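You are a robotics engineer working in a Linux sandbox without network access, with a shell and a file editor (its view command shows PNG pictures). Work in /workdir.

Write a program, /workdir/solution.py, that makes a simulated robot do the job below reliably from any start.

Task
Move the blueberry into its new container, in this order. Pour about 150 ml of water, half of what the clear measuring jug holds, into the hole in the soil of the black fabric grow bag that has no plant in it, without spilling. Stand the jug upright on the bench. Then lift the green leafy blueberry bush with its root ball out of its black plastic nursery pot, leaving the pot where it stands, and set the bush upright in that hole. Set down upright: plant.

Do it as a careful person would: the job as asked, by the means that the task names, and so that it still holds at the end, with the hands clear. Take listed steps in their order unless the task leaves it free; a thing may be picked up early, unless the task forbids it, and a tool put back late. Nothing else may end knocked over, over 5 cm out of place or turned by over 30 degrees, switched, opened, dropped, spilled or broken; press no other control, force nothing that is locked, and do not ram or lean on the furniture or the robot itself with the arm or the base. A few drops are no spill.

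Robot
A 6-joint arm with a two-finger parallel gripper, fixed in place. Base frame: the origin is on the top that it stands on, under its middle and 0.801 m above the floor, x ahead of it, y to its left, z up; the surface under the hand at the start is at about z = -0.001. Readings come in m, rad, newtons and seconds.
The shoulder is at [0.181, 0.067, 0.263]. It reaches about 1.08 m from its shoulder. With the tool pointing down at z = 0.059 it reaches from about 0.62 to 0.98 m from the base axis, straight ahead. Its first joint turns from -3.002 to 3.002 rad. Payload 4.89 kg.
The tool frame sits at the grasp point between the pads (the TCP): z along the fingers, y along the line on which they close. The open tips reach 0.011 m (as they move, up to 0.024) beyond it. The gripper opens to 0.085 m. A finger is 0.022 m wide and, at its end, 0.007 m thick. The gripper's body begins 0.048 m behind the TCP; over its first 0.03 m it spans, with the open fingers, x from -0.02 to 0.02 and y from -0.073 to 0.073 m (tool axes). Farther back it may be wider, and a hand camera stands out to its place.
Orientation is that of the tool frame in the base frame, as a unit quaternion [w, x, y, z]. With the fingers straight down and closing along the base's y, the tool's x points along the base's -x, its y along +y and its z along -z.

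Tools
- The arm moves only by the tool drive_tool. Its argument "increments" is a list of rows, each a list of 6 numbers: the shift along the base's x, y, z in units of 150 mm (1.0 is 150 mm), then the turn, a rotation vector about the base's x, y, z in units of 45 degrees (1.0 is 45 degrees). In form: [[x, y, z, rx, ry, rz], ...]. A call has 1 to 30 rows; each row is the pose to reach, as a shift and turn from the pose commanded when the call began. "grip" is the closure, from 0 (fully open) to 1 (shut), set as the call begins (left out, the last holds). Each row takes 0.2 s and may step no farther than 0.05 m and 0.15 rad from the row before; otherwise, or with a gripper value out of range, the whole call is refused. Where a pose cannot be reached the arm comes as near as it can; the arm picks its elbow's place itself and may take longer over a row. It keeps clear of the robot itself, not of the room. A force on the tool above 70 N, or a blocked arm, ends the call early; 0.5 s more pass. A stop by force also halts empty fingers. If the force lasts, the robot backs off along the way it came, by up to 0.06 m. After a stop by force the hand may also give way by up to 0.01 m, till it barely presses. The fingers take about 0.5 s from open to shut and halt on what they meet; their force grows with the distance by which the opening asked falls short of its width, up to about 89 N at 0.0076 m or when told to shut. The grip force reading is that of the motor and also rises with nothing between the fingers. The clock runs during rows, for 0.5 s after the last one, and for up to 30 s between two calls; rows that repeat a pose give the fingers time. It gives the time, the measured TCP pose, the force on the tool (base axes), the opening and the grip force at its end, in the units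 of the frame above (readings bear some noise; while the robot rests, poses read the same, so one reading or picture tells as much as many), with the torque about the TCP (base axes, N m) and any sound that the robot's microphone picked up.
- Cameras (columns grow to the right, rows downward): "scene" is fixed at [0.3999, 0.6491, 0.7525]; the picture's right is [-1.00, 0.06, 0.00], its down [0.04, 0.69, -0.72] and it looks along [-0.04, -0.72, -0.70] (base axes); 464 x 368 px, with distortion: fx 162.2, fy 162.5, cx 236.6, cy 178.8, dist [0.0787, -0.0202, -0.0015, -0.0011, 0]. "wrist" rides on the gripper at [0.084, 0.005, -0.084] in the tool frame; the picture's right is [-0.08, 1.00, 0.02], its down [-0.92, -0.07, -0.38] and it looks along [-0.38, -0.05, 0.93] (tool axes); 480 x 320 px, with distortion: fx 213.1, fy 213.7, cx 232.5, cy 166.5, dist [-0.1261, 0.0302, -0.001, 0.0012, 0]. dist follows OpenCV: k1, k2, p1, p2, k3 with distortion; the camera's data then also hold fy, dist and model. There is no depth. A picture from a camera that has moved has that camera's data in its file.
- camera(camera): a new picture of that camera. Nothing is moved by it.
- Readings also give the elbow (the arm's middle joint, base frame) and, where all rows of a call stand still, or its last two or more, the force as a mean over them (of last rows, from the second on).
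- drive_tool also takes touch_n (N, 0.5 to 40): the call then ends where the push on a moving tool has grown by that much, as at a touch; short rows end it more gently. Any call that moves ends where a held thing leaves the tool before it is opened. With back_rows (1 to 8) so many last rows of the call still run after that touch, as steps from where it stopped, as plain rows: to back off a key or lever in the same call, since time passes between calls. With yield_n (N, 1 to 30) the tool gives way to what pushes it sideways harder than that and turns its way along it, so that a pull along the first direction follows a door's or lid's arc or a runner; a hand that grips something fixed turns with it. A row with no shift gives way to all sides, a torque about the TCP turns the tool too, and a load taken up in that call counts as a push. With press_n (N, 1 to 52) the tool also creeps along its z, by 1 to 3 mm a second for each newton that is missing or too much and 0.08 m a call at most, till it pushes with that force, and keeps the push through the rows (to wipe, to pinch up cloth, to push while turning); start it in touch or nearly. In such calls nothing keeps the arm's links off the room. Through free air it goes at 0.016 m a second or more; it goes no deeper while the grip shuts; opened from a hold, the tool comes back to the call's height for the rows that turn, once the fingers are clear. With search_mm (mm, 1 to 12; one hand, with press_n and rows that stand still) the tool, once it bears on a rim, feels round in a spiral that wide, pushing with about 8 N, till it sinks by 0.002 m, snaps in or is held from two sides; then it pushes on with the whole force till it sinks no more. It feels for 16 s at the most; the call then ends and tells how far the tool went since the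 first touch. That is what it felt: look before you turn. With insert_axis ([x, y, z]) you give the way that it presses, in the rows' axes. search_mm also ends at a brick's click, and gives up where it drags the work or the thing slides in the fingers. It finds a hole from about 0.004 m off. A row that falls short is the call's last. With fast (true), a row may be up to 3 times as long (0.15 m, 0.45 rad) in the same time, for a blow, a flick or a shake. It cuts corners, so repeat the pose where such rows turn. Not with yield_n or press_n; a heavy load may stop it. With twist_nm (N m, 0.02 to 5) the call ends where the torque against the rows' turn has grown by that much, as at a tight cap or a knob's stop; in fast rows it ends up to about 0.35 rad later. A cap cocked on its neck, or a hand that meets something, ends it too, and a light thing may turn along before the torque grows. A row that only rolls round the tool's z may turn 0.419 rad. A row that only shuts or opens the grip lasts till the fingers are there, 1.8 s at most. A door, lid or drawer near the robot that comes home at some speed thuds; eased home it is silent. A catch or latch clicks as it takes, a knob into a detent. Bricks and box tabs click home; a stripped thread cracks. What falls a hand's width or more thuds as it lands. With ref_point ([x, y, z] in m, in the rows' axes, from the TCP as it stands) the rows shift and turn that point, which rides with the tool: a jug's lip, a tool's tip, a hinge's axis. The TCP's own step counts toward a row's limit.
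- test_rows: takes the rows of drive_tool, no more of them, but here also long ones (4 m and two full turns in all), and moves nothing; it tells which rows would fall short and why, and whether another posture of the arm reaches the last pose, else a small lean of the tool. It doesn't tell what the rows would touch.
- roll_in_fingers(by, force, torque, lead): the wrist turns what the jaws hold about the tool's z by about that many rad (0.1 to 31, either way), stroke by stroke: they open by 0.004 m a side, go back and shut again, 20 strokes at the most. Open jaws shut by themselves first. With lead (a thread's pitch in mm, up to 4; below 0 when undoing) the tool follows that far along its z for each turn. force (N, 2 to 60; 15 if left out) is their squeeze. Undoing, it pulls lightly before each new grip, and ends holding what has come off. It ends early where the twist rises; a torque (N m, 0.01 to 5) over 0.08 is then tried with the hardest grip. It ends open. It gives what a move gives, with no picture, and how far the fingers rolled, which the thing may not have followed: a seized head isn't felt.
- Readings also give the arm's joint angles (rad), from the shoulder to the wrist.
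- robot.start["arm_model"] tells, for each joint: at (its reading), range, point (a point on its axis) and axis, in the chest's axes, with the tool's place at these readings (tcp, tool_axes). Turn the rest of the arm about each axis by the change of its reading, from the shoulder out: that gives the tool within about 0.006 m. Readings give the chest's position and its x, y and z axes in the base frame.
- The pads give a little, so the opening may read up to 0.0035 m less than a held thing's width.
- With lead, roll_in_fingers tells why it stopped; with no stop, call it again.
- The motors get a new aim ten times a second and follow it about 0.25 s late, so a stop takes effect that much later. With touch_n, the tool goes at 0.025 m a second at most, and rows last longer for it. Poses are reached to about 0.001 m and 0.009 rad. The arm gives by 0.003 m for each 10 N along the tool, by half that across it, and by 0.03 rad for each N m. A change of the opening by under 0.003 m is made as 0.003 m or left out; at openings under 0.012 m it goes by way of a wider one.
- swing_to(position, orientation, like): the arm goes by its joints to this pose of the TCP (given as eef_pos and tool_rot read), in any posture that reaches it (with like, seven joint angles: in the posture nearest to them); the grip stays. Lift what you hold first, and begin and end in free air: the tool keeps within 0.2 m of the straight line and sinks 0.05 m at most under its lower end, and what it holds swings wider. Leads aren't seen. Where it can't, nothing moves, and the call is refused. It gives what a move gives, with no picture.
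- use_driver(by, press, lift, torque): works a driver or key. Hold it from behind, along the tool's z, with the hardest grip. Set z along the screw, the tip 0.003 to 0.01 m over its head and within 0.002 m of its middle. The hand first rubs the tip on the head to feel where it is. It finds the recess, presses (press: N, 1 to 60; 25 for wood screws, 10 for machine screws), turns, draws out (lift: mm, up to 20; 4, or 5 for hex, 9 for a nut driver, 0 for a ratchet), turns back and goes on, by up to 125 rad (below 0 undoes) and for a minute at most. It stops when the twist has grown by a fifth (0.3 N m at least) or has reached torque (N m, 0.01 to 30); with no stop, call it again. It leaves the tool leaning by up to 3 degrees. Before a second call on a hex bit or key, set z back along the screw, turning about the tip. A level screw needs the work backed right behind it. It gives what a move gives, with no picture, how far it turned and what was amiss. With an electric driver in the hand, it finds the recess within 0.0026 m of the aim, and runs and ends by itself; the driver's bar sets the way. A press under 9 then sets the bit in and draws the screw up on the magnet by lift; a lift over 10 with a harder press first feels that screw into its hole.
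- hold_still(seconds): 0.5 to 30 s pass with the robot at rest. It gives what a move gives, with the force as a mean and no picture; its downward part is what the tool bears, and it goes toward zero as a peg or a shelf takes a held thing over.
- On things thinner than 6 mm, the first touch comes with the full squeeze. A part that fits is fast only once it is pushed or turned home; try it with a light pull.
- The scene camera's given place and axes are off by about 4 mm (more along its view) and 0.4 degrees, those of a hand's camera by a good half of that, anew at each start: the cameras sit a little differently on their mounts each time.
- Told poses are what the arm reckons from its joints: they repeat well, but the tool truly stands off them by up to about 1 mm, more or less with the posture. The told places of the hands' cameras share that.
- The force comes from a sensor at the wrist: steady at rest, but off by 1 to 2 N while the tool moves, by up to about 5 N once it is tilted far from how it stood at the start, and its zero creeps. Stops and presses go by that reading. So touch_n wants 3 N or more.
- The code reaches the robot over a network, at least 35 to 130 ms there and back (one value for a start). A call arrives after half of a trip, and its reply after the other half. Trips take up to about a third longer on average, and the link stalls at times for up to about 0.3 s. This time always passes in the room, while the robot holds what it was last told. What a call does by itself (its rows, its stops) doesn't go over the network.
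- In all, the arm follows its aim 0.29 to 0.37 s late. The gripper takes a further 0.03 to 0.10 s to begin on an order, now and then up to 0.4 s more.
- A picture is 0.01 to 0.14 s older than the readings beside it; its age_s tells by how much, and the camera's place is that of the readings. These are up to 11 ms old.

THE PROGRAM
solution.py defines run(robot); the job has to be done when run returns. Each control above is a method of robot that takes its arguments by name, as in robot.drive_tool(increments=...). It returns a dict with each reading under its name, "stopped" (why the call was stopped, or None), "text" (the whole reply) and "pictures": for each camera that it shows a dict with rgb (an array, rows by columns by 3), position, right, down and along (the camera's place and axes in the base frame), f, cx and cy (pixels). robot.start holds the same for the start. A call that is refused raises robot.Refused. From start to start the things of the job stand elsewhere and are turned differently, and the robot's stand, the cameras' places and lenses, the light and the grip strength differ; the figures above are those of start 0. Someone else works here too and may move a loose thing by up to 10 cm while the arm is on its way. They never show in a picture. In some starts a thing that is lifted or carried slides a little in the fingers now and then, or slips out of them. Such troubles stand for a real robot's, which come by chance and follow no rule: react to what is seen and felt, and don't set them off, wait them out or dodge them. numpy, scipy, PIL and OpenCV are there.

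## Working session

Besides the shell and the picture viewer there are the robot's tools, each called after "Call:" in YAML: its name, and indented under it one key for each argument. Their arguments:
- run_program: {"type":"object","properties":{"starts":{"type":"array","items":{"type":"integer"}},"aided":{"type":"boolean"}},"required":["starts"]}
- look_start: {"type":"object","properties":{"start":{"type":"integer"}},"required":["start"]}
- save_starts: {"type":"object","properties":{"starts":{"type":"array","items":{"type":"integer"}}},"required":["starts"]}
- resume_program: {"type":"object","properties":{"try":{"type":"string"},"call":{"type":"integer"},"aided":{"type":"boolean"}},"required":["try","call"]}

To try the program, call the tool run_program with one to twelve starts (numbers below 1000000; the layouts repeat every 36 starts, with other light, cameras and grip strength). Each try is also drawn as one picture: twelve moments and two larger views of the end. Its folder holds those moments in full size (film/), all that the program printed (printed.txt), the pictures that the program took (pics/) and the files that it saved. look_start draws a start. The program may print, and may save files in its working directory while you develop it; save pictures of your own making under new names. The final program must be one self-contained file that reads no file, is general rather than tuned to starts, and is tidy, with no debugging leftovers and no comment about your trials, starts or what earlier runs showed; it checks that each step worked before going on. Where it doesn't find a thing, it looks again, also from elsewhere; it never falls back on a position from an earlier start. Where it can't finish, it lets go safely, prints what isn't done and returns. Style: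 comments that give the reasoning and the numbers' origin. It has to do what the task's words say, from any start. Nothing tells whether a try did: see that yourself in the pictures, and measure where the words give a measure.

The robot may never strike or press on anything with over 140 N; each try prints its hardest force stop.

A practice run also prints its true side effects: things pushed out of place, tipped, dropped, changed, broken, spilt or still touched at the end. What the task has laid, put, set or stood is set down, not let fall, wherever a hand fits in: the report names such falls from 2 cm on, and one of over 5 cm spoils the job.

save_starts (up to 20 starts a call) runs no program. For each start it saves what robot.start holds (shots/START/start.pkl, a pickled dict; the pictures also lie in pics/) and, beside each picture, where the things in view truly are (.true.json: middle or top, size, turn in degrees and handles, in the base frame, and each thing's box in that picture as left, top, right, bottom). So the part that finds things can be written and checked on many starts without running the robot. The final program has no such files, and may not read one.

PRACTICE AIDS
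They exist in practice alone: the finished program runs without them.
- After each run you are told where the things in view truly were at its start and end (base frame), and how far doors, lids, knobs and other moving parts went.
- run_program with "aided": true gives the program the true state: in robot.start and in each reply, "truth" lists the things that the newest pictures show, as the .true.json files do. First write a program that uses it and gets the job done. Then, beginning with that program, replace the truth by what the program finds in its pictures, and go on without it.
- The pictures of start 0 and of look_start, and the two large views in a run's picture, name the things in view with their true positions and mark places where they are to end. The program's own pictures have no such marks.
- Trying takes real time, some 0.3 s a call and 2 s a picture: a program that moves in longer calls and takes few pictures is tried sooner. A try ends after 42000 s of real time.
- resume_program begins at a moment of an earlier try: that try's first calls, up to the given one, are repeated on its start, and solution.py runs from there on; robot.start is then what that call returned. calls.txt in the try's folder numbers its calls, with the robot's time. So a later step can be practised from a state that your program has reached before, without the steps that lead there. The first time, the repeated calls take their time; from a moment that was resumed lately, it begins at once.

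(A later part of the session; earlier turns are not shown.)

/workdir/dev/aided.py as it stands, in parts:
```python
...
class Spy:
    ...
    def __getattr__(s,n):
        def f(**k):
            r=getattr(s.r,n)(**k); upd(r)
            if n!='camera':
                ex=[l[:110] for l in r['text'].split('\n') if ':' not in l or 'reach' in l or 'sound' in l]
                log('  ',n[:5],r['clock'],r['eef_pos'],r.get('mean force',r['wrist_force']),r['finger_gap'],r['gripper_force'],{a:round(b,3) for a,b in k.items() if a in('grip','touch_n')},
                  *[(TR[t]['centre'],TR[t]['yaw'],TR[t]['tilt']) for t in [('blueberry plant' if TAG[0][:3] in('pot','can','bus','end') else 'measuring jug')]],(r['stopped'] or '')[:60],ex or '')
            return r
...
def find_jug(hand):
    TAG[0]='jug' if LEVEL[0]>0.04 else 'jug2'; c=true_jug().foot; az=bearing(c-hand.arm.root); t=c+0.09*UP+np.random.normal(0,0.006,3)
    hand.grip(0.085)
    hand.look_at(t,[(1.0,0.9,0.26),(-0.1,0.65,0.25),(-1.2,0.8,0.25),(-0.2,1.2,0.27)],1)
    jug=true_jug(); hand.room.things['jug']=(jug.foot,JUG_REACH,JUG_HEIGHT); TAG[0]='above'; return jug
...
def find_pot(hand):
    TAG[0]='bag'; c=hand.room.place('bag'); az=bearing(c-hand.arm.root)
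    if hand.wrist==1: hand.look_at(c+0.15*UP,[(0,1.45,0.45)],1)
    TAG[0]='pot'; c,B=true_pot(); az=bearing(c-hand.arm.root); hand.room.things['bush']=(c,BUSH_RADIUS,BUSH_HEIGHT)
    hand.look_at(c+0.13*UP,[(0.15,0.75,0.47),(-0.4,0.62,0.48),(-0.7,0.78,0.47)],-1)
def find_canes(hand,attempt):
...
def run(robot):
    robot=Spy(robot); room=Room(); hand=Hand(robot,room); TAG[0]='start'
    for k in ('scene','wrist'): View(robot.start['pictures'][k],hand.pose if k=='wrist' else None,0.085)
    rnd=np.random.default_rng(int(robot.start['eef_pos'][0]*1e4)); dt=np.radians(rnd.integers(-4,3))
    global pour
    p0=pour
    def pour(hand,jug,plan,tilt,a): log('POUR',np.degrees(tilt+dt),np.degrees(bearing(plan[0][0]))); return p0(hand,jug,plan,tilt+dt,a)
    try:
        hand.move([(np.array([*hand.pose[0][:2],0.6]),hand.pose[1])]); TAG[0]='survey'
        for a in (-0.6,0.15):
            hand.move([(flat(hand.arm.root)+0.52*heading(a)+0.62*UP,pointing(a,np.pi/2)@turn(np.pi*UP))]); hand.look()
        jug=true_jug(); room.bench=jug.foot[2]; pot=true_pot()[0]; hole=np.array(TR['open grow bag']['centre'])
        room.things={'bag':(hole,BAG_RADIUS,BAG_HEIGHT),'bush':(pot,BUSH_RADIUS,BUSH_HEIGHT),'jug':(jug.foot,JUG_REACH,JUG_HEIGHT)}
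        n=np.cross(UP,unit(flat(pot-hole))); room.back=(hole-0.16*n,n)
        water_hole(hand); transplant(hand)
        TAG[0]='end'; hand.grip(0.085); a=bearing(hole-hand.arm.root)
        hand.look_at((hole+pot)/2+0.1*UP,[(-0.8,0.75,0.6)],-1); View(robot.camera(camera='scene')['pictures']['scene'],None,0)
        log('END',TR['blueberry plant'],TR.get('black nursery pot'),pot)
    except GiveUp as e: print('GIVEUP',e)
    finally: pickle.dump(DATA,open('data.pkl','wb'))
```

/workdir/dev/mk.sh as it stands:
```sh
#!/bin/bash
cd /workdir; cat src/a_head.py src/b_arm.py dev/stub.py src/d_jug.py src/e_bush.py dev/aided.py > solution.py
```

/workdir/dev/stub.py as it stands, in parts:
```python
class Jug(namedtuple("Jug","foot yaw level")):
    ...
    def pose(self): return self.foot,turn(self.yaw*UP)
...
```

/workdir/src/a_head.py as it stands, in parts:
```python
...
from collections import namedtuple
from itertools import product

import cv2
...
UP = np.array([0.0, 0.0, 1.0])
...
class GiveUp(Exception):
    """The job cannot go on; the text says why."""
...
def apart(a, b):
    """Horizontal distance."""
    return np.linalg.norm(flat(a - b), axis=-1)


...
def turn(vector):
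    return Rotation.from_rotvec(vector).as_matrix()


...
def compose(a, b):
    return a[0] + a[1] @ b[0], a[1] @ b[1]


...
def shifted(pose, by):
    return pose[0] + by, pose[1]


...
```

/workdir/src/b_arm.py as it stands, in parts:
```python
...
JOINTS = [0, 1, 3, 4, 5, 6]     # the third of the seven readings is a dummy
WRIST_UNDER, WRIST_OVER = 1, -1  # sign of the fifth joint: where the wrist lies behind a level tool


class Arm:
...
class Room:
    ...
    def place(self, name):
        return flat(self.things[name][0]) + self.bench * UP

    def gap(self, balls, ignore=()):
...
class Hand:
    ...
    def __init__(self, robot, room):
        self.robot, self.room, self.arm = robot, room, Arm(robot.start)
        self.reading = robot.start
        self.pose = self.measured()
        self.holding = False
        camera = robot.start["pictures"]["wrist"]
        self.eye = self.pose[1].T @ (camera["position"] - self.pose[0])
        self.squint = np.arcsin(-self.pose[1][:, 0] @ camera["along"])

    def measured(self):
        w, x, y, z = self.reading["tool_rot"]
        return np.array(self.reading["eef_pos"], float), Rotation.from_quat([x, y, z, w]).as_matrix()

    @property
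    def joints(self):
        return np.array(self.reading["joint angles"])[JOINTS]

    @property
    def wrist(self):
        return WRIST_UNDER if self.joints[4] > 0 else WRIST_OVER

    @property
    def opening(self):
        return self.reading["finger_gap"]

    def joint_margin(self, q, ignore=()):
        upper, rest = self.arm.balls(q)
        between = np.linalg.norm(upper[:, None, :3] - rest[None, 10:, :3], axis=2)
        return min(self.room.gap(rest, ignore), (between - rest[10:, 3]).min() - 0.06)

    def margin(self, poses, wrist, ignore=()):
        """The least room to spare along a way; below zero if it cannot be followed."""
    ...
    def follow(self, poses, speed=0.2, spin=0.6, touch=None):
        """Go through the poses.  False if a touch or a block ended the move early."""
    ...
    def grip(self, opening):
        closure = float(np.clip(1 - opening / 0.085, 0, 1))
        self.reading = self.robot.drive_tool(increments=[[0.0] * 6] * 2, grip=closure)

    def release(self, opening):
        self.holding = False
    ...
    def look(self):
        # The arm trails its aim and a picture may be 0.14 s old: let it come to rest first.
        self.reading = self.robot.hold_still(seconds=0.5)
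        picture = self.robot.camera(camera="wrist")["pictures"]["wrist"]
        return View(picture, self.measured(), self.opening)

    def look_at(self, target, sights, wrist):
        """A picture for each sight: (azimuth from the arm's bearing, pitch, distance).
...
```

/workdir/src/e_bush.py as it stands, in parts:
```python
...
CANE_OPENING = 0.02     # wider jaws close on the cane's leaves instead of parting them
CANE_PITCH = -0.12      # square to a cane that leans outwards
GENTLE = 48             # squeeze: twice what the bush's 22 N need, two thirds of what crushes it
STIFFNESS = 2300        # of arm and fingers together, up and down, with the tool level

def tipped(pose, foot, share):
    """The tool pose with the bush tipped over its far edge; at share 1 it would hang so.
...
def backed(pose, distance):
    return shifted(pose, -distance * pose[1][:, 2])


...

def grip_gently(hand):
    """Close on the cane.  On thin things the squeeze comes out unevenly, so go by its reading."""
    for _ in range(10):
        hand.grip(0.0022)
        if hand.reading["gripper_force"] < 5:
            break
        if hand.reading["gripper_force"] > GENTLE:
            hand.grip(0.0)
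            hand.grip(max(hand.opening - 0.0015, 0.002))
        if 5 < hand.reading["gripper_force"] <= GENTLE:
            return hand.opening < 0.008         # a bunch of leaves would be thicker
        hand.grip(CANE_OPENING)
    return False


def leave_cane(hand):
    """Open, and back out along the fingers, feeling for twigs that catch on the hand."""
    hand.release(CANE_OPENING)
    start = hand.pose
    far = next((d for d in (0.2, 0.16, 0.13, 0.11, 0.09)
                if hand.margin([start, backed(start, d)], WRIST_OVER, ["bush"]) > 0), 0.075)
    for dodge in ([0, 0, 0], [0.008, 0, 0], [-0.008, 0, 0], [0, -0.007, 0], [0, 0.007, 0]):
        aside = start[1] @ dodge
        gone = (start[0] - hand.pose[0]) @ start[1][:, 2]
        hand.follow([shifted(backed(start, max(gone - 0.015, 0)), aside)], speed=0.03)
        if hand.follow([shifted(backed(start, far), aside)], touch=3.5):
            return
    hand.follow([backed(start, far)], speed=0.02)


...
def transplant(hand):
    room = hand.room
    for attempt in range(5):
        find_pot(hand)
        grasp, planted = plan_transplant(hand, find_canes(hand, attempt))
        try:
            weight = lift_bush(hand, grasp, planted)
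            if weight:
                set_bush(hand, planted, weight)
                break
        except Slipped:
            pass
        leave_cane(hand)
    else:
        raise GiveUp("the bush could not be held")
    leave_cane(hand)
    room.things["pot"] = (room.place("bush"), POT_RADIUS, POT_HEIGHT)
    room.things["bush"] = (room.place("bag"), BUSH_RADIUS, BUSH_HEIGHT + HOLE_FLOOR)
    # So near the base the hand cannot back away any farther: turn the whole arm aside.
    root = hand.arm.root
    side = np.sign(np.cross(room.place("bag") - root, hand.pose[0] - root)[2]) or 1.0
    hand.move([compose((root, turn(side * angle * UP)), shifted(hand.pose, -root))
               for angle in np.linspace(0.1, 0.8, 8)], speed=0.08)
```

View /workdir/dev/a.png

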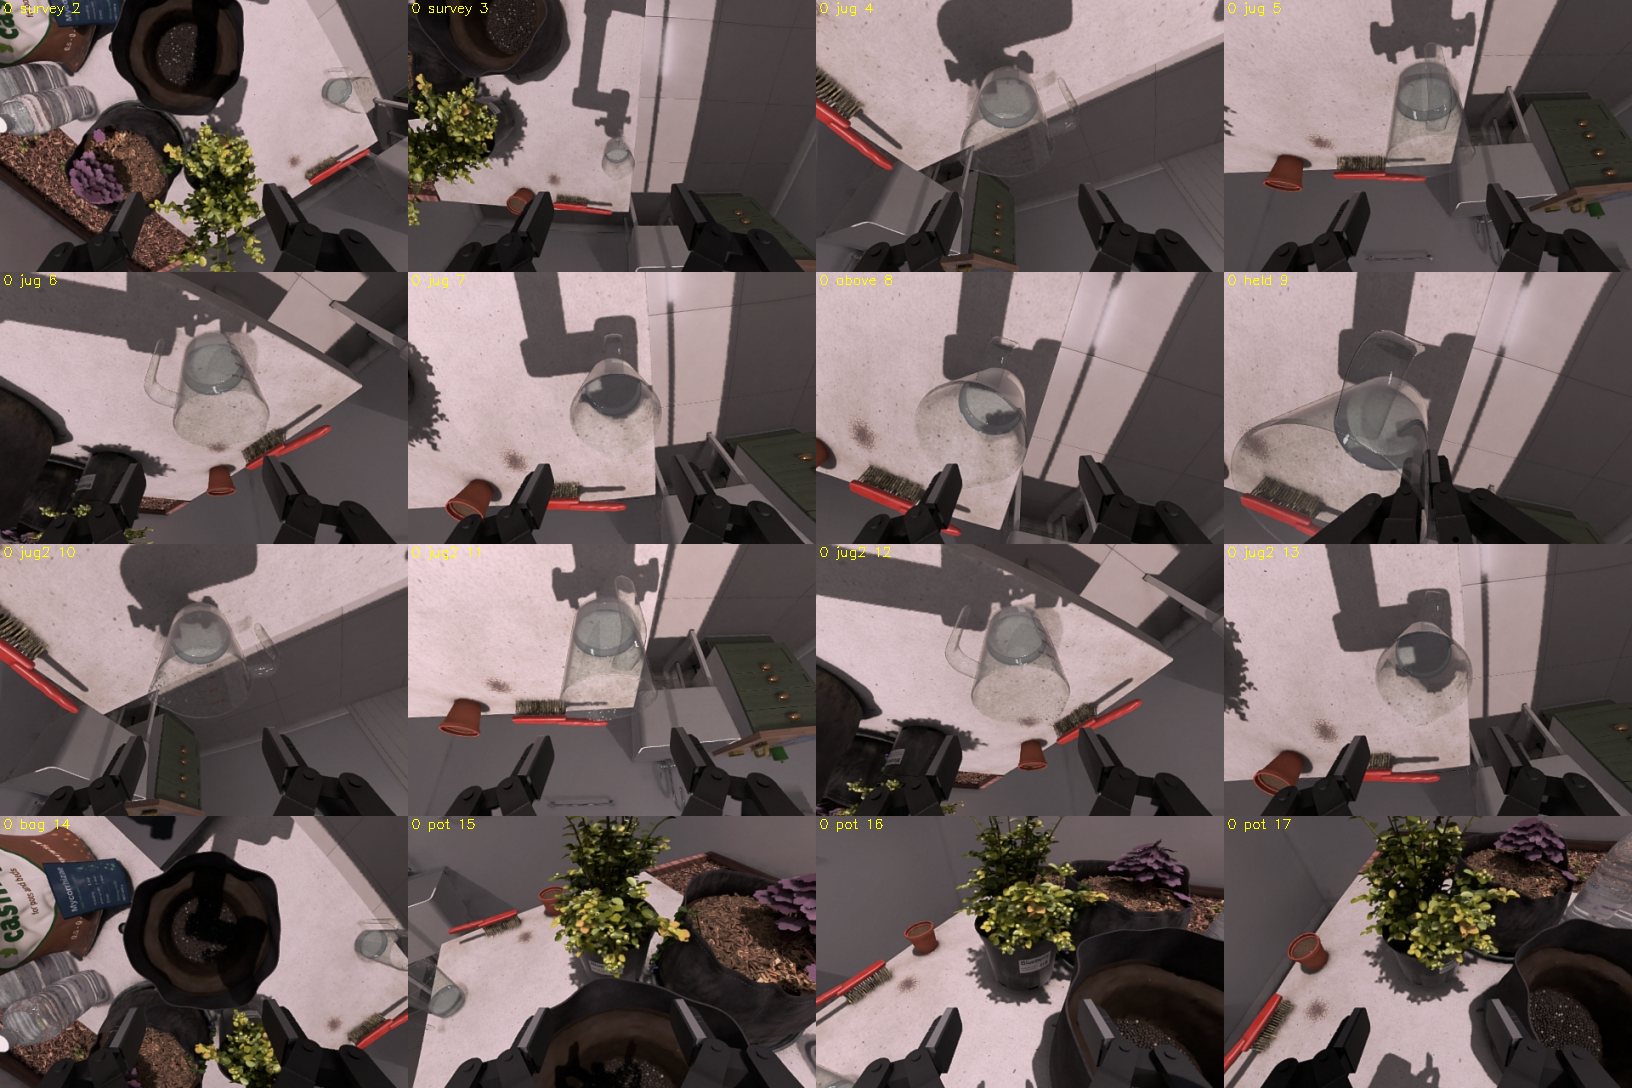

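```bash
cd /workdir && python - <<'E'
s=open('src/b_arm.py').read()
s=s.replace('''where the wrist lies behind a level tool
''','''where the wrist lies behind a level tool
MAST = np.array([-0.073, -0.133, 0.0])  # the post on the robot's own base plate
''')
s=s.replace('''        return min(self.room.gap(rest, ignore), (between - rest[10:, 3]).min() - 0.06)
''','''        mast = min(apart(upper[:, :3], MAST).min() - 0.09, apart(rest[:, :3], MAST).min() - 0.055)
        return min(self.room.gap(rest, ignore), (between - rest[10:, 3]).min() - 0.06, mast)
''')
s=s.replace('''    def joint_margin(''','''    @property
    def squeeze(self):
        return self.reading["gripper_force"]

    def joint_margin(''',1)
open('src/b_arm.py','w').write(s)

s=open('src/e_bush.py').read()
s=s.replace('''GENTLE = 48             # squeeze: twice what the bush's 22 N need, two thirds of what crushes it
''','''FIRM, GENTLE = 24, 58   # squeeze: more than the bush's weight, well under the 70 N that crush a cane
''')
a=s.index('def grip_gently'); b=s.index('def leave_cane')
s=s[:a]+'''def grip_gently(hand):
    """Close on the cane.  On thin things the squeeze comes out unevenly, so go by its reading."""
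    for attempt in range(8):
        hand.grip(0.0)
        if not 0.0015 < hand.opening < 0.008:       # nothing, or a bunch of twigs
            return False
        if hand.strongest > GENTLE:
            hand.grip(0.002)                        # the least opening that does not mean "shut"
        if FIRM - 1.5 * attempt < hand.squeeze <= GENTLE:
            return True
        hand.grip(CANE_OPENING)
    return False


'''+s[b:]
s=s.replace('''    for dodge in ([0, 0, 0], [0.008, 0, 0], [-0.008, 0, 0], [0, -0.007, 0], [0, 0.007, 0]):
        aside = start[1] @ dodge
''','''    for up, left in ((0, 0), (-8, 0), (8, 0), (0, -7), (0, 7), (-16, 0), (-25, 0)):
        aside = start[1] @ [up / 1000, left / 1000, 0]
''').replace("gone - 0.015","gone - 0.02")
s=s.replace('''    hand.follow([backed(start, far)], speed=0.02)
''','''    if np.linalg.norm(hand.pose[0] - start[0]) < 0.06:
        raise GiveUp("a twig has caught on the open hand")
''')
s=s.replace('''        except Slipped:
            pass
        leave_cane(hand)
''','''        except Slipped:
            if np.linalg.norm(hand.pose[0] - grasp[0]) < 0.15:
                # Twigs may still hang on the hand: leave by the way it came, which sets them back.
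                hand.follow([tipped(grasp, room.place("bush"), s) for s in (1, 0.5, 0)], speed=0.03)
        leave_cane(hand)
''')
a=s.index("    # So near the base")
s=s[:a]+'''    # So near the base the hand cannot back away any farther: turn the whole arm aside.
    root = hand.arm.root
    side = np.sign(np.cross(room.place("bag") - root, hand.pose[0] - root)[2]) or 1.0
    arc = [compose((root, turn(side * angle * UP)), shifted(hand.pose, -root))
           for angle in np.linspace(0, 0.6, 13)]
    hand.follow(takewhile(lambda pose: hand.margin([pose], WRIST_OVER, ["bush"]) > 0, arc), speed=0.08)
'''
open('src/e_bush.py','w').write(s)
s=open('src/a_head.py').read()
s=s.replace("import product\n","import product, takewhile\n")
open('src/a_head.py','w').write(s)
s=open('src/b_arm.py').read()
s=s.replace('''        self.holding = False
        camera =''','''        self.holding = False
        self.strongest = 0.0    # the hardest squeeze read so far; grippers differ
        camera =''')
s=s.replace('''grip=closure)
''','''grip=closure)
        self.strongest = max(self.strongest, self.squeeze)
''')
open('src/b_arm.py','w').write(s)
s=open('dev/aided.py').read()
s=s.replace("[(1.0,0.9,0.26),(-0.1,0.65,0.25),(-1.2,0.8,0.25),(-0.2,1.2,0.27)]","[(1.0,0.9,0.26),(-0.35,0.42,0.27),(-1.3,0.8,0.25),(-0.1,1.2,0.27)]")
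s=s.replace("hand.look_at(c+0.13*UP,[(0.15,0.75,0.47),(-0.4,0.62,0.48),(-0.7,0.78,0.47)],-1)","hand.look_at(c+0.11*UP,[(-0.5,0.45,0.42),(-1.0,0.4,0.38),(-1.5,0.4,0.38)],1)")
s=s.replace("    if hand.wrist==1: hand.look_at","    hand.grip(0.085); hand.look_at")
s=s.replace("(r['stopped'] or '')[:60],ex or '')","(r['stopped'] or '')[15:50],ex or '',r['joint angles'] if ex else '')")
s=s.replace("hand.look_at((hole+pot)/2+0.1*UP,[(-0.8,0.75,0.6)],-1)","hand.look(); hand.look_at(pot+0.1*UP,[(-0.7,0.9,0.5)],-1); hand.look_at(hole+0.2*UP,[(-1.3,0.5,0.45)],-1)")
open('dev/aided.py','w').write(s)
E
dev/mk.sh; python dev/fake.py $(seq 0 35) | awk '{printf "%s; ",$0}' | sed 's/start2 survey2 //g; s/above1 held1 //g; s/jug4 jug24 bag1 pot3 cane7 bush1 end4/ok/g'
```

```text
0 185 1.1 ok; 1 188 1.2 ok; 2 187 1.1 ok; GIVEUP the jug could not be held and poured; 3 379 2.4 jug42 above10; 4 188 1.1 ok; 5 190 1.1 ok; 6 191 1.1 ok; 7 186 1.1 ok; GIVEUP the jug could not be held and poured; 8 379 3.8 jug33 above10; 9 184 1.2 ok; 10 191 1.2 jug4 jug24 bag1 pot3 cane7 bush1 end3; 11 190 1.1 ok; 12 180 1.3 jug4 jug24 bag1 pot3 cane7 bush1 end3; 13 196 1.2 ok; 14 186 1.2 ok; 15 188 1.2 jug4 jug24 bag1 pot3 cane7 bush1 end3; 16 186 1.1 ok;   bad row ['end'] [ 0.61 -0.09  0.49] [-0.15  0.45  1.05 -1.12 -2.18  0.81]; 17 190 1.1 ok; 18 190 1.2 ok; 19 190 1.2 ok; 20 191 1.2 ok; 21 189 1.2 ok; 22 192 1.2 ok; 23 187 1.3 jug4 jug24 bag1 pot3 cane7 bush1 end3; 24 191 1.2 ok; 25 176 1.2 jug4 jug24 bag1 pot3 cane7 bush1 end3; 26 200 1.1 ok; 27 188 1.1 ok; 28 190 1.2 ok; 29 188 1.1 ok; 30 190 1.1 ok; 31 184 1.1 ok; 32 187 1.2 jug3 jug23 bag1 pot3 cane7 bush1 end4; 33 189 1.2 jug3 jug23 bag1 pot3 cane7 bush1 end4; GIVEUP the jug could not be held and poured; 34 382 2.4 jug44 above10; 35 197 1.2 ok; 
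```

Call:
run_program:
  starts: [37,38,40,41,42,43,44,45,46,47,48,49]
  aided: true

```text
start 37: the program ran to its end; ended at 243 s after 139 calls; force stops 0; side effects: none; picture: runs/019_start37/film.png
truly, at the start (base frame, m): measuring jug middle [0.927, -0.079, 0.067], turned -179.0 degrees; open grow bag middle [0.384, -0.326, 0.072], turned 180.0 degrees; potting bench top [0.152, -0.409, -0.005], turned 180.0 degrees; blueberry plant middle [0.712, -0.503, 0.255], turned 180.0 degrees; planting hole top [0.383, -0.325, 0.035], turned 180.0 degrees; grow bag rim middle [0.384, -0.325, 0.188]; pouch top middle [0.034, -0.467, 0.122]; mycorrhizae pouch middle [0.07, -0.408, 0.049], turned 149.0 degrees
truly, at the end (base frame, m): measuring jug middle [0.926, -0.081, 0.067], turned 172.0 degrees; open grow bag middle [0.382, -0.329, 0.072], turned -179.0 degrees; potting bench top [0.152, -0.409, -0.005], turned 180.0 degrees; blueberry plant middle [0.353, -0.331, 0.295], turned 112.0 degrees
GIVEUP the arm was stopped on its way

start 38: the program ran to its end; ended at 261 s after 146 calls; force stops 0; side effects: none; picture: runs/019_start38/film.png
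truly, at the start (base frame, m): measuring jug middle [0.706, 0.03, 0.067], turned 156.0 degrees; open grow bag middle [0.411, -0.313, 0.072], turned 178.0 degrees; potting bench top [0.176, -0.388, -0.005], turned 178.0 degrees; blueberry plant middle [0.733, -0.501, 0.255], turned 178.0 degrees; planting hole top [0.41, -0.312, 0.035], turned 178.0 degrees; grow bag rim middle [0.41, -0.312, 0.188]
truly, at the end (base frame, m): measuring jug middle [0.703, 0.03, 0.067], turned 152.0 degrees; open grow bag middle [0.408, -0.314, 0.072], turned 177.0 degrees; blueberry plant middle [0.381, -0.313, 0.295], turned 127.0 degrees
GIVEUP the arm was stopped on its way

start 40: the program ran to its end; ended at 259 s after 146 calls; force stops 0; side effects: none; picture: runs/019_start40/film.png
truly, at the start (base frame, m): measuring jug middle [0.865, -0.064, 0.063], turned -96.0 degrees; open grow bag middle [0.397, -0.264, 0.067], turned -176.0 degrees; potting bench top [0.172, -0.366, -0.01], turned -176.0 degrees; blueberry plant middle [0.739, -0.414, 0.251], turned -176.0 degrees; planting hole top [0.396, -0.264, 0.031], turned -176.0 degrees; grow bag rim middle [0.397, -0.263, 0.184]
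truly, at the end (base frame, m): measuring jug middle [0.866, -0.068, 0.063], turned -99.0 degrees; open grow bag middle [0.393, -0.262, 0.067], turned -177.0 degrees; blueberry plant middle [0.368, -0.262, 0.291], turned 127.0 degrees
GIVEUP the arm was stopped on its way

start 41: the program ran to its end; ended at 243 s after 137 calls; force stops 0; side effects: nursery pot was pushed out of place; picture: runs/019_start41/film.png
truly, at the start (base frame, m): measuring jug middle [0.774, 0.077, 0.066], turned 128.0 degrees; open grow bag middle [0.394, -0.224, 0.07], turned -174.0 degrees; potting bench top [0.172, -0.332, -0.007], turned -174.0 degrees; blueberry plant middle [0.74, -0.365, 0.254], turned -174.0 degrees; planting hole top [0.393, -0.224, 0.034], turned -174.0 degrees; grow bag rim middle [0.393, -0.224, 0.186]
truly, at the end (base frame, m): measuring jug middle [0.774, 0.079, 0.066], turned 140.0 degrees; open grow bag middle [0.394, -0.225, 0.07], turned -174.0 degrees; blueberry plant middle [0.681, -0.309, 0.253], turned -131.0 degrees; black nursery pot middle [0.675, -0.29, 0.087], turned -84.0 degrees; grow bag rim middle [0.392, -0.225, 0.186]
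GIVEUP the arm was stopped on its way

start 42: the program ran to its end; ended at 217 s after 127 calls; force stops 0; side effects: blueberry is still touched; blueberry~s5~leaf is still touched; picture: runs/019_start42/film.png
truly, at the start (base frame, m): measuring jug middle [0.92, 0.146, 0.066], turned -73.0 degrees; open grow bag middle [0.436, -0.252, 0.071], turned -175.0 degrees; potting bench top [0.213, -0.357, -0.006], turned -175.0 degrees; blueberry plant middle [0.78, -0.398, 0.254], turned -175.0 degrees; planting hole top [0.435, -0.252, 0.034], turned -175.0 degrees; grow bag rim middle [0.435, -0.253, 0.187]; bottle cap middle [0.287, -0.681, 0.315], turned -174.0 degrees
truly, at the end (base frame, m): measuring jug middle [0.923, 0.145, 0.066], turned -82.0 degrees; open grow bag middle [0.431, -0.25, 0.071], turned -174.0 degrees; potting bench top [0.213, -0.357, -0.006], turned -175.0 degrees; blueberry plant middle [0.423, -0.276, 0.377], turned 135.0 degrees; grow bag rim middle [0.43, -0.25, 0.187]
GIVEUP the root ball does not reach the bottom of the hole

start 43: the program ran to its end; ended at 263 s after 147 calls; force stops 0; side effects: none; picture: runs/019_start43/film.png
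truly, at the start (base frame, m): measuring jug middle [0.836, 0.006, 0.07], turned -177.0 degrees; open grow bag middle [0.391, -0.273, 0.074], turned -174.0 degrees; potting bench top [0.17, -0.383, -0.003], turned -174.0 degrees; blueberry plant middle [0.738, -0.41, 0.258], turned -174.0 degrees; planting hole top [0.391, -0.272, 0.038], turned -174.0 degrees
truly, at the end (base frame, m): measuring jug middle [0.833, 0.005, 0.07], turned 177.0 degrees; open grow bag middle [0.391, -0.281, 0.074], turned -177.0 degrees; potting bench top [0.17, -0.383, -0.003], turned -174.0 degrees; blueberry plant middle [0.362, -0.28, 0.297], turned 132.0 degrees
GIVEUP the arm was stopped on its way

start 44: the program ran to its end; ended at 240 s after 147 calls; force stops 0; side effects: blueberry is still touched; blueberry~s5~leaf is still touched; blueberry~s8~leaf is still touched; picture: runs/019_start44/film.png
truly, at the start (base frame, m): measuring jug middle [0.988, -0.206, 0.064], turned -87.0 degrees; open grow bag middle [0.401, -0.254, 0.068], turned -178.0 degrees; potting bench top [0.173, -0.349, -0.009], turned -178.0 degrees; blueberry plant middle [0.737, -0.416, 0.251], turned -178.0 degrees; planting hole top [0.4, -0.254, 0.032], turned -178.0 degrees; bottle cap middle [0.249, -0.673, 0.312], turned -158.0 degrees; sack top middle [-0.072, -0.603, 0.323]; bottle cap middle [0.089, -0.745, 0.312], turned 150.0 degrees; pouch top middle [0.058, -0.413, 0.118]; grow bag rim middle [0.401, -0.254, 0.184]
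truly, at the end (base frame, m): measuring jug middle [0.851, -0.093, 0.064], turned -99.0 degrees; open grow bag middle [0.401, -0.254, 0.068], turned -178.0 degrees; potting bench top [0.173, -0.349, -0.009], turned -178.0 degrees; blueberry plant middle [0.733, -0.414, 0.245], turned -160.0 degrees; black nursery pot middle [0.734, -0.394, 0.083], turned -119.0 degrees; grow bag rim middle [0.401, -0.254, 0.184]; planted grow bag middle [0.543, -0.651, 0.155], turned -176.0 degrees
GIVEUP a twig has caught on the open hand

start 45: the program ran to its end; ended at 298 s after 162 calls; force stops 0; side effects: none; picture: runs/019_start45/film.png
truly, at the start (base frame, m): measuring jug middle [0.84, -0.075, 0.068], turned -178.0 degrees; open grow bag middle [0.405, -0.214, 0.072], turned -174.0 degrees; potting bench top [0.183, -0.321, -0.005], turned -174.0 degrees; blueberry plant middle [0.751, -0.354, 0.255], turned -174.0 degrees; planting hole top [0.405, -0.213, 0.036], turned -174.0 degrees; grow bag rim middle [0.404, -0.214, 0.188]
truly, at the end (base frame, m): measuring jug middle [0.839, -0.077, 0.068], turned 173.0 degrees; open grow bag middle [0.404, -0.212, 0.072], turned -173.0 degrees; blueberry plant middle [0.375, -0.213, 0.295], turned 138.0 degrees
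GIVEUP the arm was stopped on its way

start 46: the program ran to its end; ended at 248 s after 139 calls; force stops 0; side effects: none; picture: runs/019_start46/film.png
truly, at the start (base frame, m): measuring jug middle [0.513, 0.388, 0.067], turned 117.0 degrees; open grow bag middle [0.534, 0.039, 0.071], turned -141.0 degrees; blueberry plant middle [0.9, 0.111, 0.254], turned -141.0 degrees; planting hole top [0.534, 0.039, 0.034], turned -141.0 degrees; grow bag rim middle [0.533, 0.04, 0.187]
truly, at the end (base frame, m): measuring jug middle [0.511, 0.389, 0.067], turned 113.0 degrees; open grow bag middle [0.533, 0.039, 0.071], turned -142.0 degrees; blueberry plant middle [0.513, 0.02, 0.294], turned 176.0 degrees
GIVEUP the arm was stopped on its way

start 47: the program ran to its end; ended at 253 s after 149 calls; force stops 0; side effects: none; picture: runs/019_start47/film.png
truly, at the start (base frame, m): measuring jug middle [0.964, 0.088, 0.064], turned -85.0 degrees; open grow bag middle [0.399, -0.27, 0.069], turned -177.0 degrees; blueberry plant middle [0.736, -0.431, 0.252], turned -178.0 degrees
truly, at the end (base frame, m): measuring jug middle [0.973, 0.089, 0.064], turned -93.0 degrees; open grow bag middle [0.399, -0.27, 0.069], turned -178.0 degrees; blueberry plant middle [0.372, -0.273, 0.292], turned 124.0 degrees
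GIVEUP the arm was stopped on its way

start 48: the program ran to its end; ended at 289 s after 152 calls; force stops 0; side effects: none; picture: runs/019_start48/film.png
truly, at the start (base frame, m): measuring jug middle [0.815, 0.173, 0.071], turned 73.0 degrees; open grow bag middle [0.459, -0.213, 0.075], turned -174.0 degrees; potting bench top [0.238, -0.323, -0.002], turned -174.0 degrees; blueberry plant middle [0.806, -0.351, 0.259], turned -174.0 degrees; planting hole top [0.458, -0.213, 0.039], turned -174.0 degrees; grow bag rim middle [0.458, -0.213, 0.192]; pouch top middle [0.128, -0.394, 0.125]
truly, at the end (base frame, m): measuring jug middle [0.816, 0.175, 0.071], turned 82.0 degrees; open grow bag middle [0.459, -0.212, 0.075], turned -173.0 degrees; potting bench top [0.238, -0.323, -0.002], turned -174.0 degrees; blueberry plant middle [0.434, -0.22, 0.299], turned 140.0 degrees; grow bag rim middle [0.457, -0.212, 0.192]; black nursery pot middle [0.819, -0.335, 0.092], turned -125.0 degrees; dry leaf middle [0.659, -0.207, 0.001], turned -119.0 degrees

start 49: the program ran to its end; ended at 265 s after 142 calls; force stops 0; side effects: none; picture: runs/019_start49/film.png
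truly, at the start (base frame, m): measuring jug middle [0.924, -0.01, 0.068], turned 2.0 degrees; open grow bag middle [0.454, -0.277, 0.073], turned -174.0 degrees; blueberry plant middle [0.8, -0.418, 0.256], turned -174.0 degrees; planting hole top [0.454, -0.276, 0.036], turned -174.0 degrees; grow bag rim middle [0.453, -0.277, 0.189]
truly, at the end (base frame, m): measuring jug middle [0.925, -0.011, 0.068], turned 4.0 degrees; open grow bag middle [0.453, -0.276, 0.073], turned -174.0 degrees; blueberry plant middle [0.424, -0.28, 0.296], turned 137.0 degrees; grow bag rim middle [0.453, -0.275, 0.189]
GIVEUP the arm was stopped on its way
```

```bash
cd /workdir; cat > dev/lg.sh <<'E'
#!/bin/bash
# lg.sh run n : last n lines, compact
tail -n $2 /workdir/runs/$1/log.txt | sed -E "s/   */ /g; s/, / /g; s/\{\}//; s/'touch_n':/T/; s/'grip':/G/; s/the force on the tool changed by/touch/; s/out of reach approached as far as the arm can/OOR/; s/drive/d/; s/hold_/h/" | cut -c1-${3:-260}
E
chmod +x dev/lg.sh; for s in 37 38 40 43 45 46 47 49; do dev/lg.sh 019_start$s 1; done; echo; dev/lg.sh 019_start41 70 | grep -v "^ h" | head -60 | cut -c1-170
```

```text
 d 243.3 [0.6531 -0.1093 0.6523] [3.5 -0.9 2.3] 0.0851 0.1  ([0.353 -0.331 0.295] 112.0 1) ["OOR: row 18 (row 18: the arm would meet the robot's body; short by "] [-0.099 0.754 0.0 1.058 2.766 -2.433 2.145]
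 d 261.2 [0.691 -0.0854 0.5525] [-3.5 -1.2 0.6] 0.0853 0.0  ([0.381 -0.313 0.295] 127.0 1) ["OOR: row 1 (row 1: the arm would meet the robot's body; short by 0."] [-0.054 0.942 0.0 0.962 2.915 -2.44 2.482]
 d 258.8 [0.6722 0.0033 0.5796] [1.4 -1.3 -1.0] 0.0851 0.0  ([0.368 -0.262 0.291] 127.0 1) ["OOR: row 19 (row 19: the arm would meet the robot's body; short by "] [0.086 0.798 0.0 1.19 2.838 -2.431 2.388]
 d 262.6 [0.6503 -0.0295 0.5299] [1.3 -2.0 -2.7] 0.0851 0.1  ([0.362 -0.28 0.297] 132.0 1) ["OOR: row 1 (row 1: the arm would meet the robot's body; short by 0."] [0.037 0.866 0.0 1.161 3.082 -2.442 2.662]
 d 298.1 [0.5278 0.0692 0.6564] [-2.0 -0.6 -2.2] 0.0851 0.1  ([0.375 -0.213 0.295] 138.0 1) ["OOR: row 8 (row 8: the arm would meet the robot's body; short by 0."] [0.251 0.557 0.0 1.267 3.187 -2.431 2.78]
 d 247.9 [0.4893 0.2784 0.7179] [1.2 5.8 -5.5] 0.0847 0.2  ([0.513 0.02 0.294] 176.0 1) ["OOR: row 11 (row 11: the arm would meet the robot's body; short by "] [0.651 0.574 0.0 1.168 2.85 -2.365 1.99]
 d 252.5 [0.6595 -0.0239 0.5286] [-1.8 -3.1 4.6] 0.0853 0.0  ([0.372 -0.273 0.292] 124.0 1) ["OOR: row 19 (row 19: the arm would meet the robot's body; short by "] [0.045 0.88 0.0 1.14 3.058 -2.443 2.635]
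 d 265.3 [0.683 -0.0326 0.485] [0.0 -2.7 0.5] 0.0851 0.0  ([0.424 -0.28 0.296] 137.0 1) ["OOR: row 1 (row 1: the arm would meet the robot's body; short by 0."] [0.03 1.07 0.0 0.812 3.183 -2.44 2.775]

 d 102.2 [0.7275 0.0563 0.1222] [-0.1 -0.5 -1.7] 0.0032 63.9 {T 5.0} ([0.773 0.078 0.067] 137.0 2) 2: touch 
 d 105.0 [0.7274 0.0561 0.1224] [-0.3 -0.6 -1.9] 0.0032 63.9 {T 5.0} ([0.773 0.078 0.067] 137.0 2) 3: touch 
 d 107.7 [0.7271 0.0565 0.1222] [-0.5 -0.2 -2.0] 0.0032 64.0 {T 5.0} ([0.773 0.078 0.067] 137.0 2) 2: touch 
 d 110.7 [0.7273 0.0563 0.1224] [-0.72 -0.14 -0.58] 0.0399 0.0 {G 0.529} ([0.774 0.079 0.066] 140.0 0) 
 d 112.4 [0.7277 0.0564 0.1923] [-0.6 -0.3 0.2] 0.0399 0.1  ([0.774 0.079 0.066] 140.0 0) 
 d 113.9 [0.7277 0.0564 0.1921] [-0.55 -0.42 0.08] 0.0851 0.0 {G 0.0} ([0.774 0.079 0.066] 140.0 0) 
 d 118.4 [0.7565 0.0261 0.2338] [-0.1 -0.3 0.7] 0.0851 0.1  ([0.774 0.079 0.066] 140.0 0) 
 d 123.2 [0.6588 0.1101 0.1947] [-2.9 -2.1 0.9] 0.0851 0.0  ([0.774 0.079 0.066] 140.0 0) 
 d 127.2 [0.7649 0.1359 0.2205] [-2.4 -1.4 -0.2] 0.0851 0.0  ([0.774 0.079 0.066] 140.0 0) 
 d 131.3 [0.7746 0.0777 0.2533] [-0.4 -0.8 0.5] 0.0851 0.1  ([0.774 0.079 0.066] 140.0 0) 
 d 133.7 [0.7746 0.0778 0.2533] [-0.58 -0.74 0.37] 0.0851 0.0 {G 0.0} ([0.774 0.079 0.066] 140.0 0) 
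 d 137.3 [0.4057 -0.2271 0.4943] [1.2 0.5 0.0] 0.0851 0.1  ([0.774 0.079 0.066] 140.0 0) 
 d 141.3 [0.6042 -0.128 0.2891] [-2.7 -1.5 0.0] 0.0851 0.0  ([0.74 -0.365 0.254] -174.0 0) 
 d 144.4 [0.7297 -0.1122 0.2604] [-2.8 -1.3 -0.5] 0.0851 0.1  ([0.74 -0.365 0.254] -174.0 0) 
 d 147.6 [0.844 -0.1312 0.26] [-1.3 -0.2 -1.0] 0.0851 0.1  ([0.74 -0.365 0.254] -174.0 0) 
 d 149.8 [0.845 -0.1309 0.2602] [-1.5 -0.1 -1.3] 0.0851 0.0  ([0.74 -0.365 0.254] -174.0 0) 
 swing 156.0 [0.6307 -0.1625 0.3929] [-3.7 -2.4 0.1] 0.0851 0.0  ([0.735 -0.384 0.253] -170.0 0) ['the forearm leant on something up to 59 N'] [-0.208 0.19 0.0 1.922 0.62
 d 157.0 [0.6317 -0.1622 0.3926] [-3.7 -2.5 0.2] 0.0851 0.0  ([0.735 -0.384 0.253] -170.0 0) 
 d 159.5 [0.6066 -0.1803 0.3925] [-3.0 -2.8 0.2] 0.0851 0.0  ([0.735 -0.384 0.253] -170.0 0) 
 d 162.1 [0.5852 -0.2022 0.3925] [-3.5 -2.6 0.2] 0.0851 0.0  ([0.735 -0.384 0.253] -170.0 0) 
 d 164.7 [0.5662 -0.2272 0.3924] [-3.6 -2.7 0.8] 0.0851 0.1  ([0.735 -0.384 0.253] -170.0 0) 
 d 167.2 [0.5514 -0.2548 0.3924] [-2.9 -2.3 0.9] 0.0851 0.0  ([0.735 -0.384 0.253] -170.0 0) 
 d 169.8 [0.5406 -0.2835 0.3925] [-3.5 -2.1 0.3] 0.0851 0.0  ([0.735 -0.384 0.253] -170.0 0) 
 d 172.4 [0.5336 -0.3139 0.3923] [-3.3 -2.6 0.8] 0.0851 0.1  ([0.735 -0.384 0.253] -170.0 0) 
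 d 175.0 [0.5348 -0.3256 0.3753] [-3.1 -2.8 1.2] 0.0851 0.0  ([0.735 -0.384 0.253] -170.0 0) 
 d 176.5 [0.5349 -0.3255 0.3752] [-3.15 -3.17 0.94] 0.0203 0.0 {G 0.765} ([0.735 -0.384 0.253] -170.0 0) 
 d 185.3 [0.6905 -0.3569 0.3943] [-4.1 -3.2 0.7] 0.0203 0.0 {T 3.5} ([0.735 -0.384 0.253] -170.0 0) 
 d 191.2 [0.6905 -0.3567 0.3944] [-3.41 -3.08 1.38] 0.0035 27.3 {G 1.0} ([0.735 -0.384 0.254] -170.0 0) 
 d 192.3 [0.6904 -0.3565 0.3944] [-3.58 -2.74 1.7] 0.0035 64.7 {G 0.976} ([0.735 -0.384 0.254] -170.0 0) 
 d 193.6 [0.6904 -0.3576 0.3945] [-3.11 -2.92 1.07] 0.0199 0.1 {G 0.765} ([0.735 -0.384 0.253] -171.0 0) 
 d 195.2 [0.6904 -0.3568 0.3946] [-3.49 -1.92 1.7] 0.0035 38.6 {G 1.0} ([0.735 -0.384 0.253] -170.0 0) 
 d 196.3 [0.6904 -0.3569 0.3946] [-3.77 -1.19 2.29] 0.0035 38.4 {G 0.976} ([0.735 -0.384 0.253] -170.0 0) 
 d 200.9 [0.7706 -0.3419 0.4349] [-5.9 -1.4 -4.7] 0.0007 0.2  ([0.761 -0.374 0.261] 171.0 6) 16: the held thing left the tool; t 
 d 205.6 [0.6924 -0.3557 0.3961] [0.9 2.7 5.3] 0.0018 2.9  ([0.72 -0.377 0.254] -171.0 2) 
 d 208.3 [0.6937 -0.3535 0.3955] [-2.51 -3.42 0.74] 0.0199 0.2 {G 0.765} ([0.724 -0.373 0.253] -169.0 0) 
 d 209.2 [0.6937 -0.3535 0.3955] [-2.51 -3.61 0.84] 0.0199 0.0  ([0.724 -0.373 0.253] -169.0 0) 
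 d 218.0 [0.4963 -0.3182 0.3703] [-2.9 -2.9 1.4] 0.0199 0.2 {T 3.5} ([0.724 -0.373 0.253] -169.0 0) 
 d 219.5 [0.4964 -0.3183 0.3702] [-2.86 -2.87 1.34] 0.0847 0.0 {G 0.0} ([0.774 0.079 0.066] 140.0 0) 
 d 220.6 [0.4964 -0.3183 0.3702] [-2.8 -2.9 1.3] 0.0847 0.2  ([0.774 0.079 0.066] 140.0 0) 
 swing 223.7 [0.3451 -0.1699 0.4872] [0.1 -0.3 -0.6] 0.0847 0.0  ([0.774 0.079 0.066] 140.0 0) 
 d 224.6 [0.3462 -0.1699 0.4871] [-0.2 -0.2 -0.3] 0.0847 0.0  ([0.774 0.079 0.066] 140.0 0) 
 d 228.4 [0.5905 -0.1329 0.2889] [-3.4 -1.9 0.5] 0.0847 0.1  ([0.724 -0.373 0.253] -169.0 0) 
 d 231.6 [0.7155 -0.1191 0.2593] [-2.5 -1.2 -0.6] 0.0847 0.1  ([0.724 -0.373 0.253] -169.0 0) 
 d 234.7 [0.8307 -0.1399 0.2594] [-0.7 -0.9 -0.6] 0.0847 0.1  ([0.724 -0.373 0.253] -169.0 0) 
 d 236.9 [0.8315 -0.1409 0.2591] [-1.3 -1.0 -0.6] 0.0847 0.0  ([0.724 -0.373 0.253] -169.0 0) 
 swing 240.3 [0.7754 0.0379 0.3438] [1.6 0.2 0.4] 0.0847 0.0  ([0.723 -0.372 0.253] -169.0 0) cked (forearm on something outside) ['the forearm leant on something up to 2
 d 243.0 [0.6895 -0.0734 0.3694] [-2.5 -2.4 0.9] 0.0847 0.0  ([0.681 -0.309 0.253] -131.0 0) ['OOR: row 10 (row 10: joint 6 at its end (1 is at the shoulder); sho' 'the f
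```

```bash
cd /workdir && grep -c "leant" runs/019_start*/log.txt | grep -v ":0"; dev/lg.sh 019_start44 24 150 | head -14; echo; dev/lg.sh 019_start42 30 150 | grep -v "^ h" | head -12; echo;  for s in 37 38 40 43 45 46 47 48 49; do n=$(grep -n "'touch_n': 3.5" runs/019_start$s/log.txt | head -1 | cut -d: -f1); echo "$s $(tail -n +$n runs/019_start$s/log.txt | head -12 | awk '{gsub(/[\[\]()\x2c]/,""); printf "%s/%s/z%s/p%s  ",$9,$10,$5,$(NF-2)}')"; done
```

```text
runs/019_start37/log.txt:1
runs/019_start41/log.txt:3
runs/019_start42/log.txt:2
runs/019_start44/log.txt:2
 d 203.5 [0.5482 -0.3222 0.4008] [-0.2 -4.2 -1.2] 0.0853 0.1  ([0.732 -0.416 0.251] -160.0 0) 
 h 204.6 [0.5483 -0.3221 0.4007] [-0.18 -4.19 -1.29] 0.0853 0.0  ([0.732 -0.416 0.251] -160.0 0) 
 d 205.9 [0.5396 -0.3516 0.4007] [-0.1 -3.6 -1.1] 0.0853 0.0  ([0.732 -0.416 0.251] -160.0 0) 
 h 207.0 [0.5396 -0.3517 0.4007] [-0.01 -3.6 -1.18] 0.0853 0.1  ([0.732 -0.416 0.251] -160.0 0) 
 d 208.4 [0.5282 -0.3597 0.3733] [-0.1 -4.0 -0.8] 0.0853 0.0  ([0.732 -0.416 0.251] -160.0 0) 
 d 209.9 [0.5282 -0.3596 0.3733] [0.15 -3.96 -0.99] 0.0205 0.0 {G 0.765} ([0.732 -0.416 0.251] -160.0 0) 
 h 211.5 [0.5282 -0.3596 0.3733] [0.13 -3.95 -1.0] 0.0205 0.2  ([0.732 -0.416 0.251] -160.0 0) 
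 d 218.6 [0.683 -0.3972 0.3919] [-0.3 -3.7 -1.8] 0.0205 0.1 {T 3.5} ([0.732 -0.415 0.251] -159.0 0) 
 d 219.9 [0.683 -0.3972 0.3919] [-0.18 -3.4 -1.33] 0.0205 51.5 {G 1.0} ([0.732 -0.415 0.251] -159.0 0) 
 d 221.7 [0.6828 -0.3974 0.392] [-0.35 -3.69 -1.38] 0.0252 34.2 {G 0.765} ([0.732 -0.415 0.251] -159.0 0) 
 d 222.6 [0.6828 -0.3974 0.392] [-0.43 -3.74 -1.21] 0.0252 33.4  ([0.732 -0.415 0.251] -159.0 0) 
 d 224.3 [0.6679 -0.3929 0.3909] [-0.8 -3.6 -0.5] 0.0248 32.5 {T 3.5} ([0.732 -0.415 0.251] -159.0 0) 1: touch 
 d 225.8 [0.6848 -0.3977 0.3907] [0.8 -1.9 15.9] 0.0245 30.0  ([0.731 -0.415 0.251] -159.0 0) 
 d 227.2 [0.6765 -0.3957 0.3913] [-0.5 -2.8 1.0] 0.0245 29.3 {T 3.5} ([0.732 -0.415 0.251] -159.0 0) 1: touch 

 d 158.2 [0.5848 -0.3093 0.3945] [-2.1 -1.5 5.1] 0.0848 0.1  ([0.776 -0.399 0.254] -175.0 0) 
 d 160.6 [0.5769 -0.3385 0.3945] [-1.9 -1.6 5.3] 0.0848 0.0  ([0.776 -0.399 0.254] -175.0 0) 
 d 163.1 [0.5788 -0.334 0.3757] [-1.9 -1.9 5.3] 0.0848 0.1  ([0.776 -0.399 0.254] -175.0 0) 
 d 164.6 [0.5788 -0.3341 0.3756] [-2.09 -1.9 5.22] 0.0204 0.1 {G 0.765} ([0.776 -0.399 0.254] -175.0 0) 
 d 173.3 [0.7337 -0.3679 0.3955] [-2.5 -1.5 5.7] 0.0204 0.2 {T 3.5} ([0.776 -0.399 0.254] -175.0 0) 
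 d 174.8 [0.7334 -0.3677 0.3954] [-2.52 -1.3 7.17] 0.0036 83.3 {G 1.0} ([0.776 -0.399 0.254] -175.0 0) 
 d 175.9 [0.7338 -0.3681 0.3955] [-3.01 -0.48 6.73] 0.0036 49.1 {G 0.976} ([0.776 -0.399 0.254] -175.0 0) 
 d 178.8 [0.7753 -0.3764 0.4173] [-5.5 -1.4 3.6] 0.0019 0.1  ([0.781 -0.399 0.255] -177.0 1) 10: the held thing left the tool; t 
 d 181.0 [0.8115 -0.383 0.43] [-1.8 -3.9 -8.9] 0.0019 0.1  ([0.803 -0.403 0.262] -178.0 6) 
 d 185.7 [0.8116 -0.3833 0.6128] [-1.9 -2.5 -17.6] 0.0019 0.1  ([0.785 -0.39 0.442] 168.0 11) 
 d 187.1 [0.8119 -0.3834 0.642] [-2.3 -2.1 -17.6] 0.0019 0.1  ([0.784 -0.388 0.471] 165.0 12) 
 d 195.5 [0.5661 -0.3061 0.702] [-1.6 -0.5 -18.7] 0.0019 0.1  ([0.533 -0.299 0.53] 143.0 13) 

37 0.0203/0.5/z0.3965/p0.255  0.0044/38.5/z0.3962/p0.255  0.0032/37.1/z0.435/p0.281  0.0032/37.8/z0.6184/p0.464  0.0032/37.5/z0.6459/p0.491  0.0032/37.6/z0.6459/p0.491  0.0032/37.8/z0.6459/p0.491  0.0032/37.5/z0.7061/p0.551  0.0032/37.4/z0.7063/p0.528  0.0032/37.9/z0.706/p0.527  0.0032/36.7/z0.6167/p0.438  0.0032/37.3/z0.6165/p0.438  
38 0.02/0.0/z0.3967/p0.255  0.0035/30.1/z0.3968/p0.255  0.0035/30.1/z0.4333/p0.285  0.0035/30.5/z0.6151/p0.467  0.0035/30.3/z0.6449/p0.496  0.0035/30.5/z0.6452/p0.496  0.0035/30.1/z0.6452/p0.496  0.0035/30.8/z0.7047/p0.556  0.0035/30.3/z0.7053/p0.557  0.0035/30.8/z0.7054/p0.557  0.0035/30.2/z0.6154/p0.467  0.0035/30.6/z0.6155/p0.467  
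40 0.0203/0.0/z0.392/p0.251  0.0035/61.0/z0.3919/p0.25  0.0035/35.4/z0.3919/p0.25  0.0032/35.0/z0.4288/p0.28  0.0032/34.9/z0.6125/p0.463  0.0032/34.8/z0.6407/p0.491  0.0032/35.0/z0.6408/p0.491  0.0032/34.4/z0.6408/p0.491  0.0032/34.8/z0.7008/p0.551  0.0032/34.9/z0.7013/p0.551  0.0032/34.7/z0.7018/p0.552  0.0032/35.3/z0.6111/p0.461  
43 0.0196/0.4/z0.4/p0.258  0.0035/50.6/z0.3999/p0.258  0.0035/49.8/z0.3999/p0.258  0.0033/49.4/z0.437/p0.289  0.0033/50.0/z0.6202/p0.472  0.0033/49.5/z0.647/p0.499  0.0033/50.2/z0.6476/p0.5  0.0033/49.8/z0.6476/p0.5  0.0033/49.5/z0.7081/p0.56  0.0033/50.3/z0.7082/p0.56  0.0033/49.7/z0.7083/p0.56  0.0033/49.4/z0.618/p0.47  
45 0.0199/0.1/z0.396/p0.255  0.0036/10.4/z0.3961/p0.255  0.0199/0.0/z0.396/p0.255  0.0036/8.9/z0.3956/p0.255  0.0199/0.1/z0.3956/p0.255  0.0036/18.3/z0.3957/p0.255  0.0199/0.0/z0.3959/p0.255  0.0036/9.6/z0.396/p0.255  0.0199/0.1/z0.396/p0.255  0.0036/18.0/z0.396/p0.255  0.0199/0.0/z0.3961/p0.255  0.0036/18.2/z0.396/p0.255  
46 0.02/0.0/z0.3956/p0.254  0.0037/83.5/z0.3956/p0.254  0.0037/48.7/z0.3956/p0.254  0.0033/48.5/z0.4315/p0.284  0.0033/48.9/z0.6138/p0.466  0.0033/48.3/z0.6423/p0.494  0.0033/48.7/z0.6424/p0.494  0.0033/49.0/z0.6428/p0.495  0.0033/47.9/z0.7031/p0.554  0.0033/48.3/z0.703/p0.554  0.0033/48.5/z0.7031/p0.554  0.0033/48.9/z0.6127/p0.463  
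47 0.02/0.1/z0.3934/p0.252  0.0036/65.6/z0.3935/p0.252  0.0036/30.4/z0.3935/p0.252  0.0016/0.1/z0.4279/pthe  0.0016/0.1/z0.4275/p0.259  0.002/0.0/z0.6099/p0.435  0.002/0.0/z0.6371/p0.462  0.002/0.1/z0.6374/p0.462  0.002/0.0/z0.6374/p0.462  0.002/0.0/z0.6982/p0.524  0.0016/0.0/z0.6981/p0.524  0.002/0.1/z0.6982/p0.522  
48 0.0201/0.2/z0.4001/p0.259  0.0036/11.7/z0.4/p0.259  0.0201/0.1/z0.4/p0.259  0.0036/13.2/z0.4/p0.259  0.0201/0.1/z0.3999/p0.259  0.0036/23.3/z0.4001/p0.259  0.0032/23.2/z0.4373/p0.271  0.0032/23.2/z0.6198/p0.442  0.0032/23.0/z0.6473/p0.469  0.0032/23.1/z0.6487/p0.47  0.0032/23.2/z0.6487/p0.47  0.0036/23.3/z0.7088/p0.53  
49 0.0195/0.1/z0.3975/p0.256  0.0035/47.2/z0.3984/p0.256  0.0035/46.2/z0.3984/p0.256  0.0032/46.7/z0.4346/p0.286  0.0032/46.5/z0.6174/p0.469  0.0032/46.7/z0.6457/p0.497  0.0032/46.9/z0.6468/p0.498  0.0032/46.3/z0.6468/p0.498  0.0032/46.8/z0.7071/p0.558  0.0032/46.9/z0.7057/p0.557  0.0032/46.3/z0.7058/p0.557  0.0032/47.1/z0.6164/p0.468  
```

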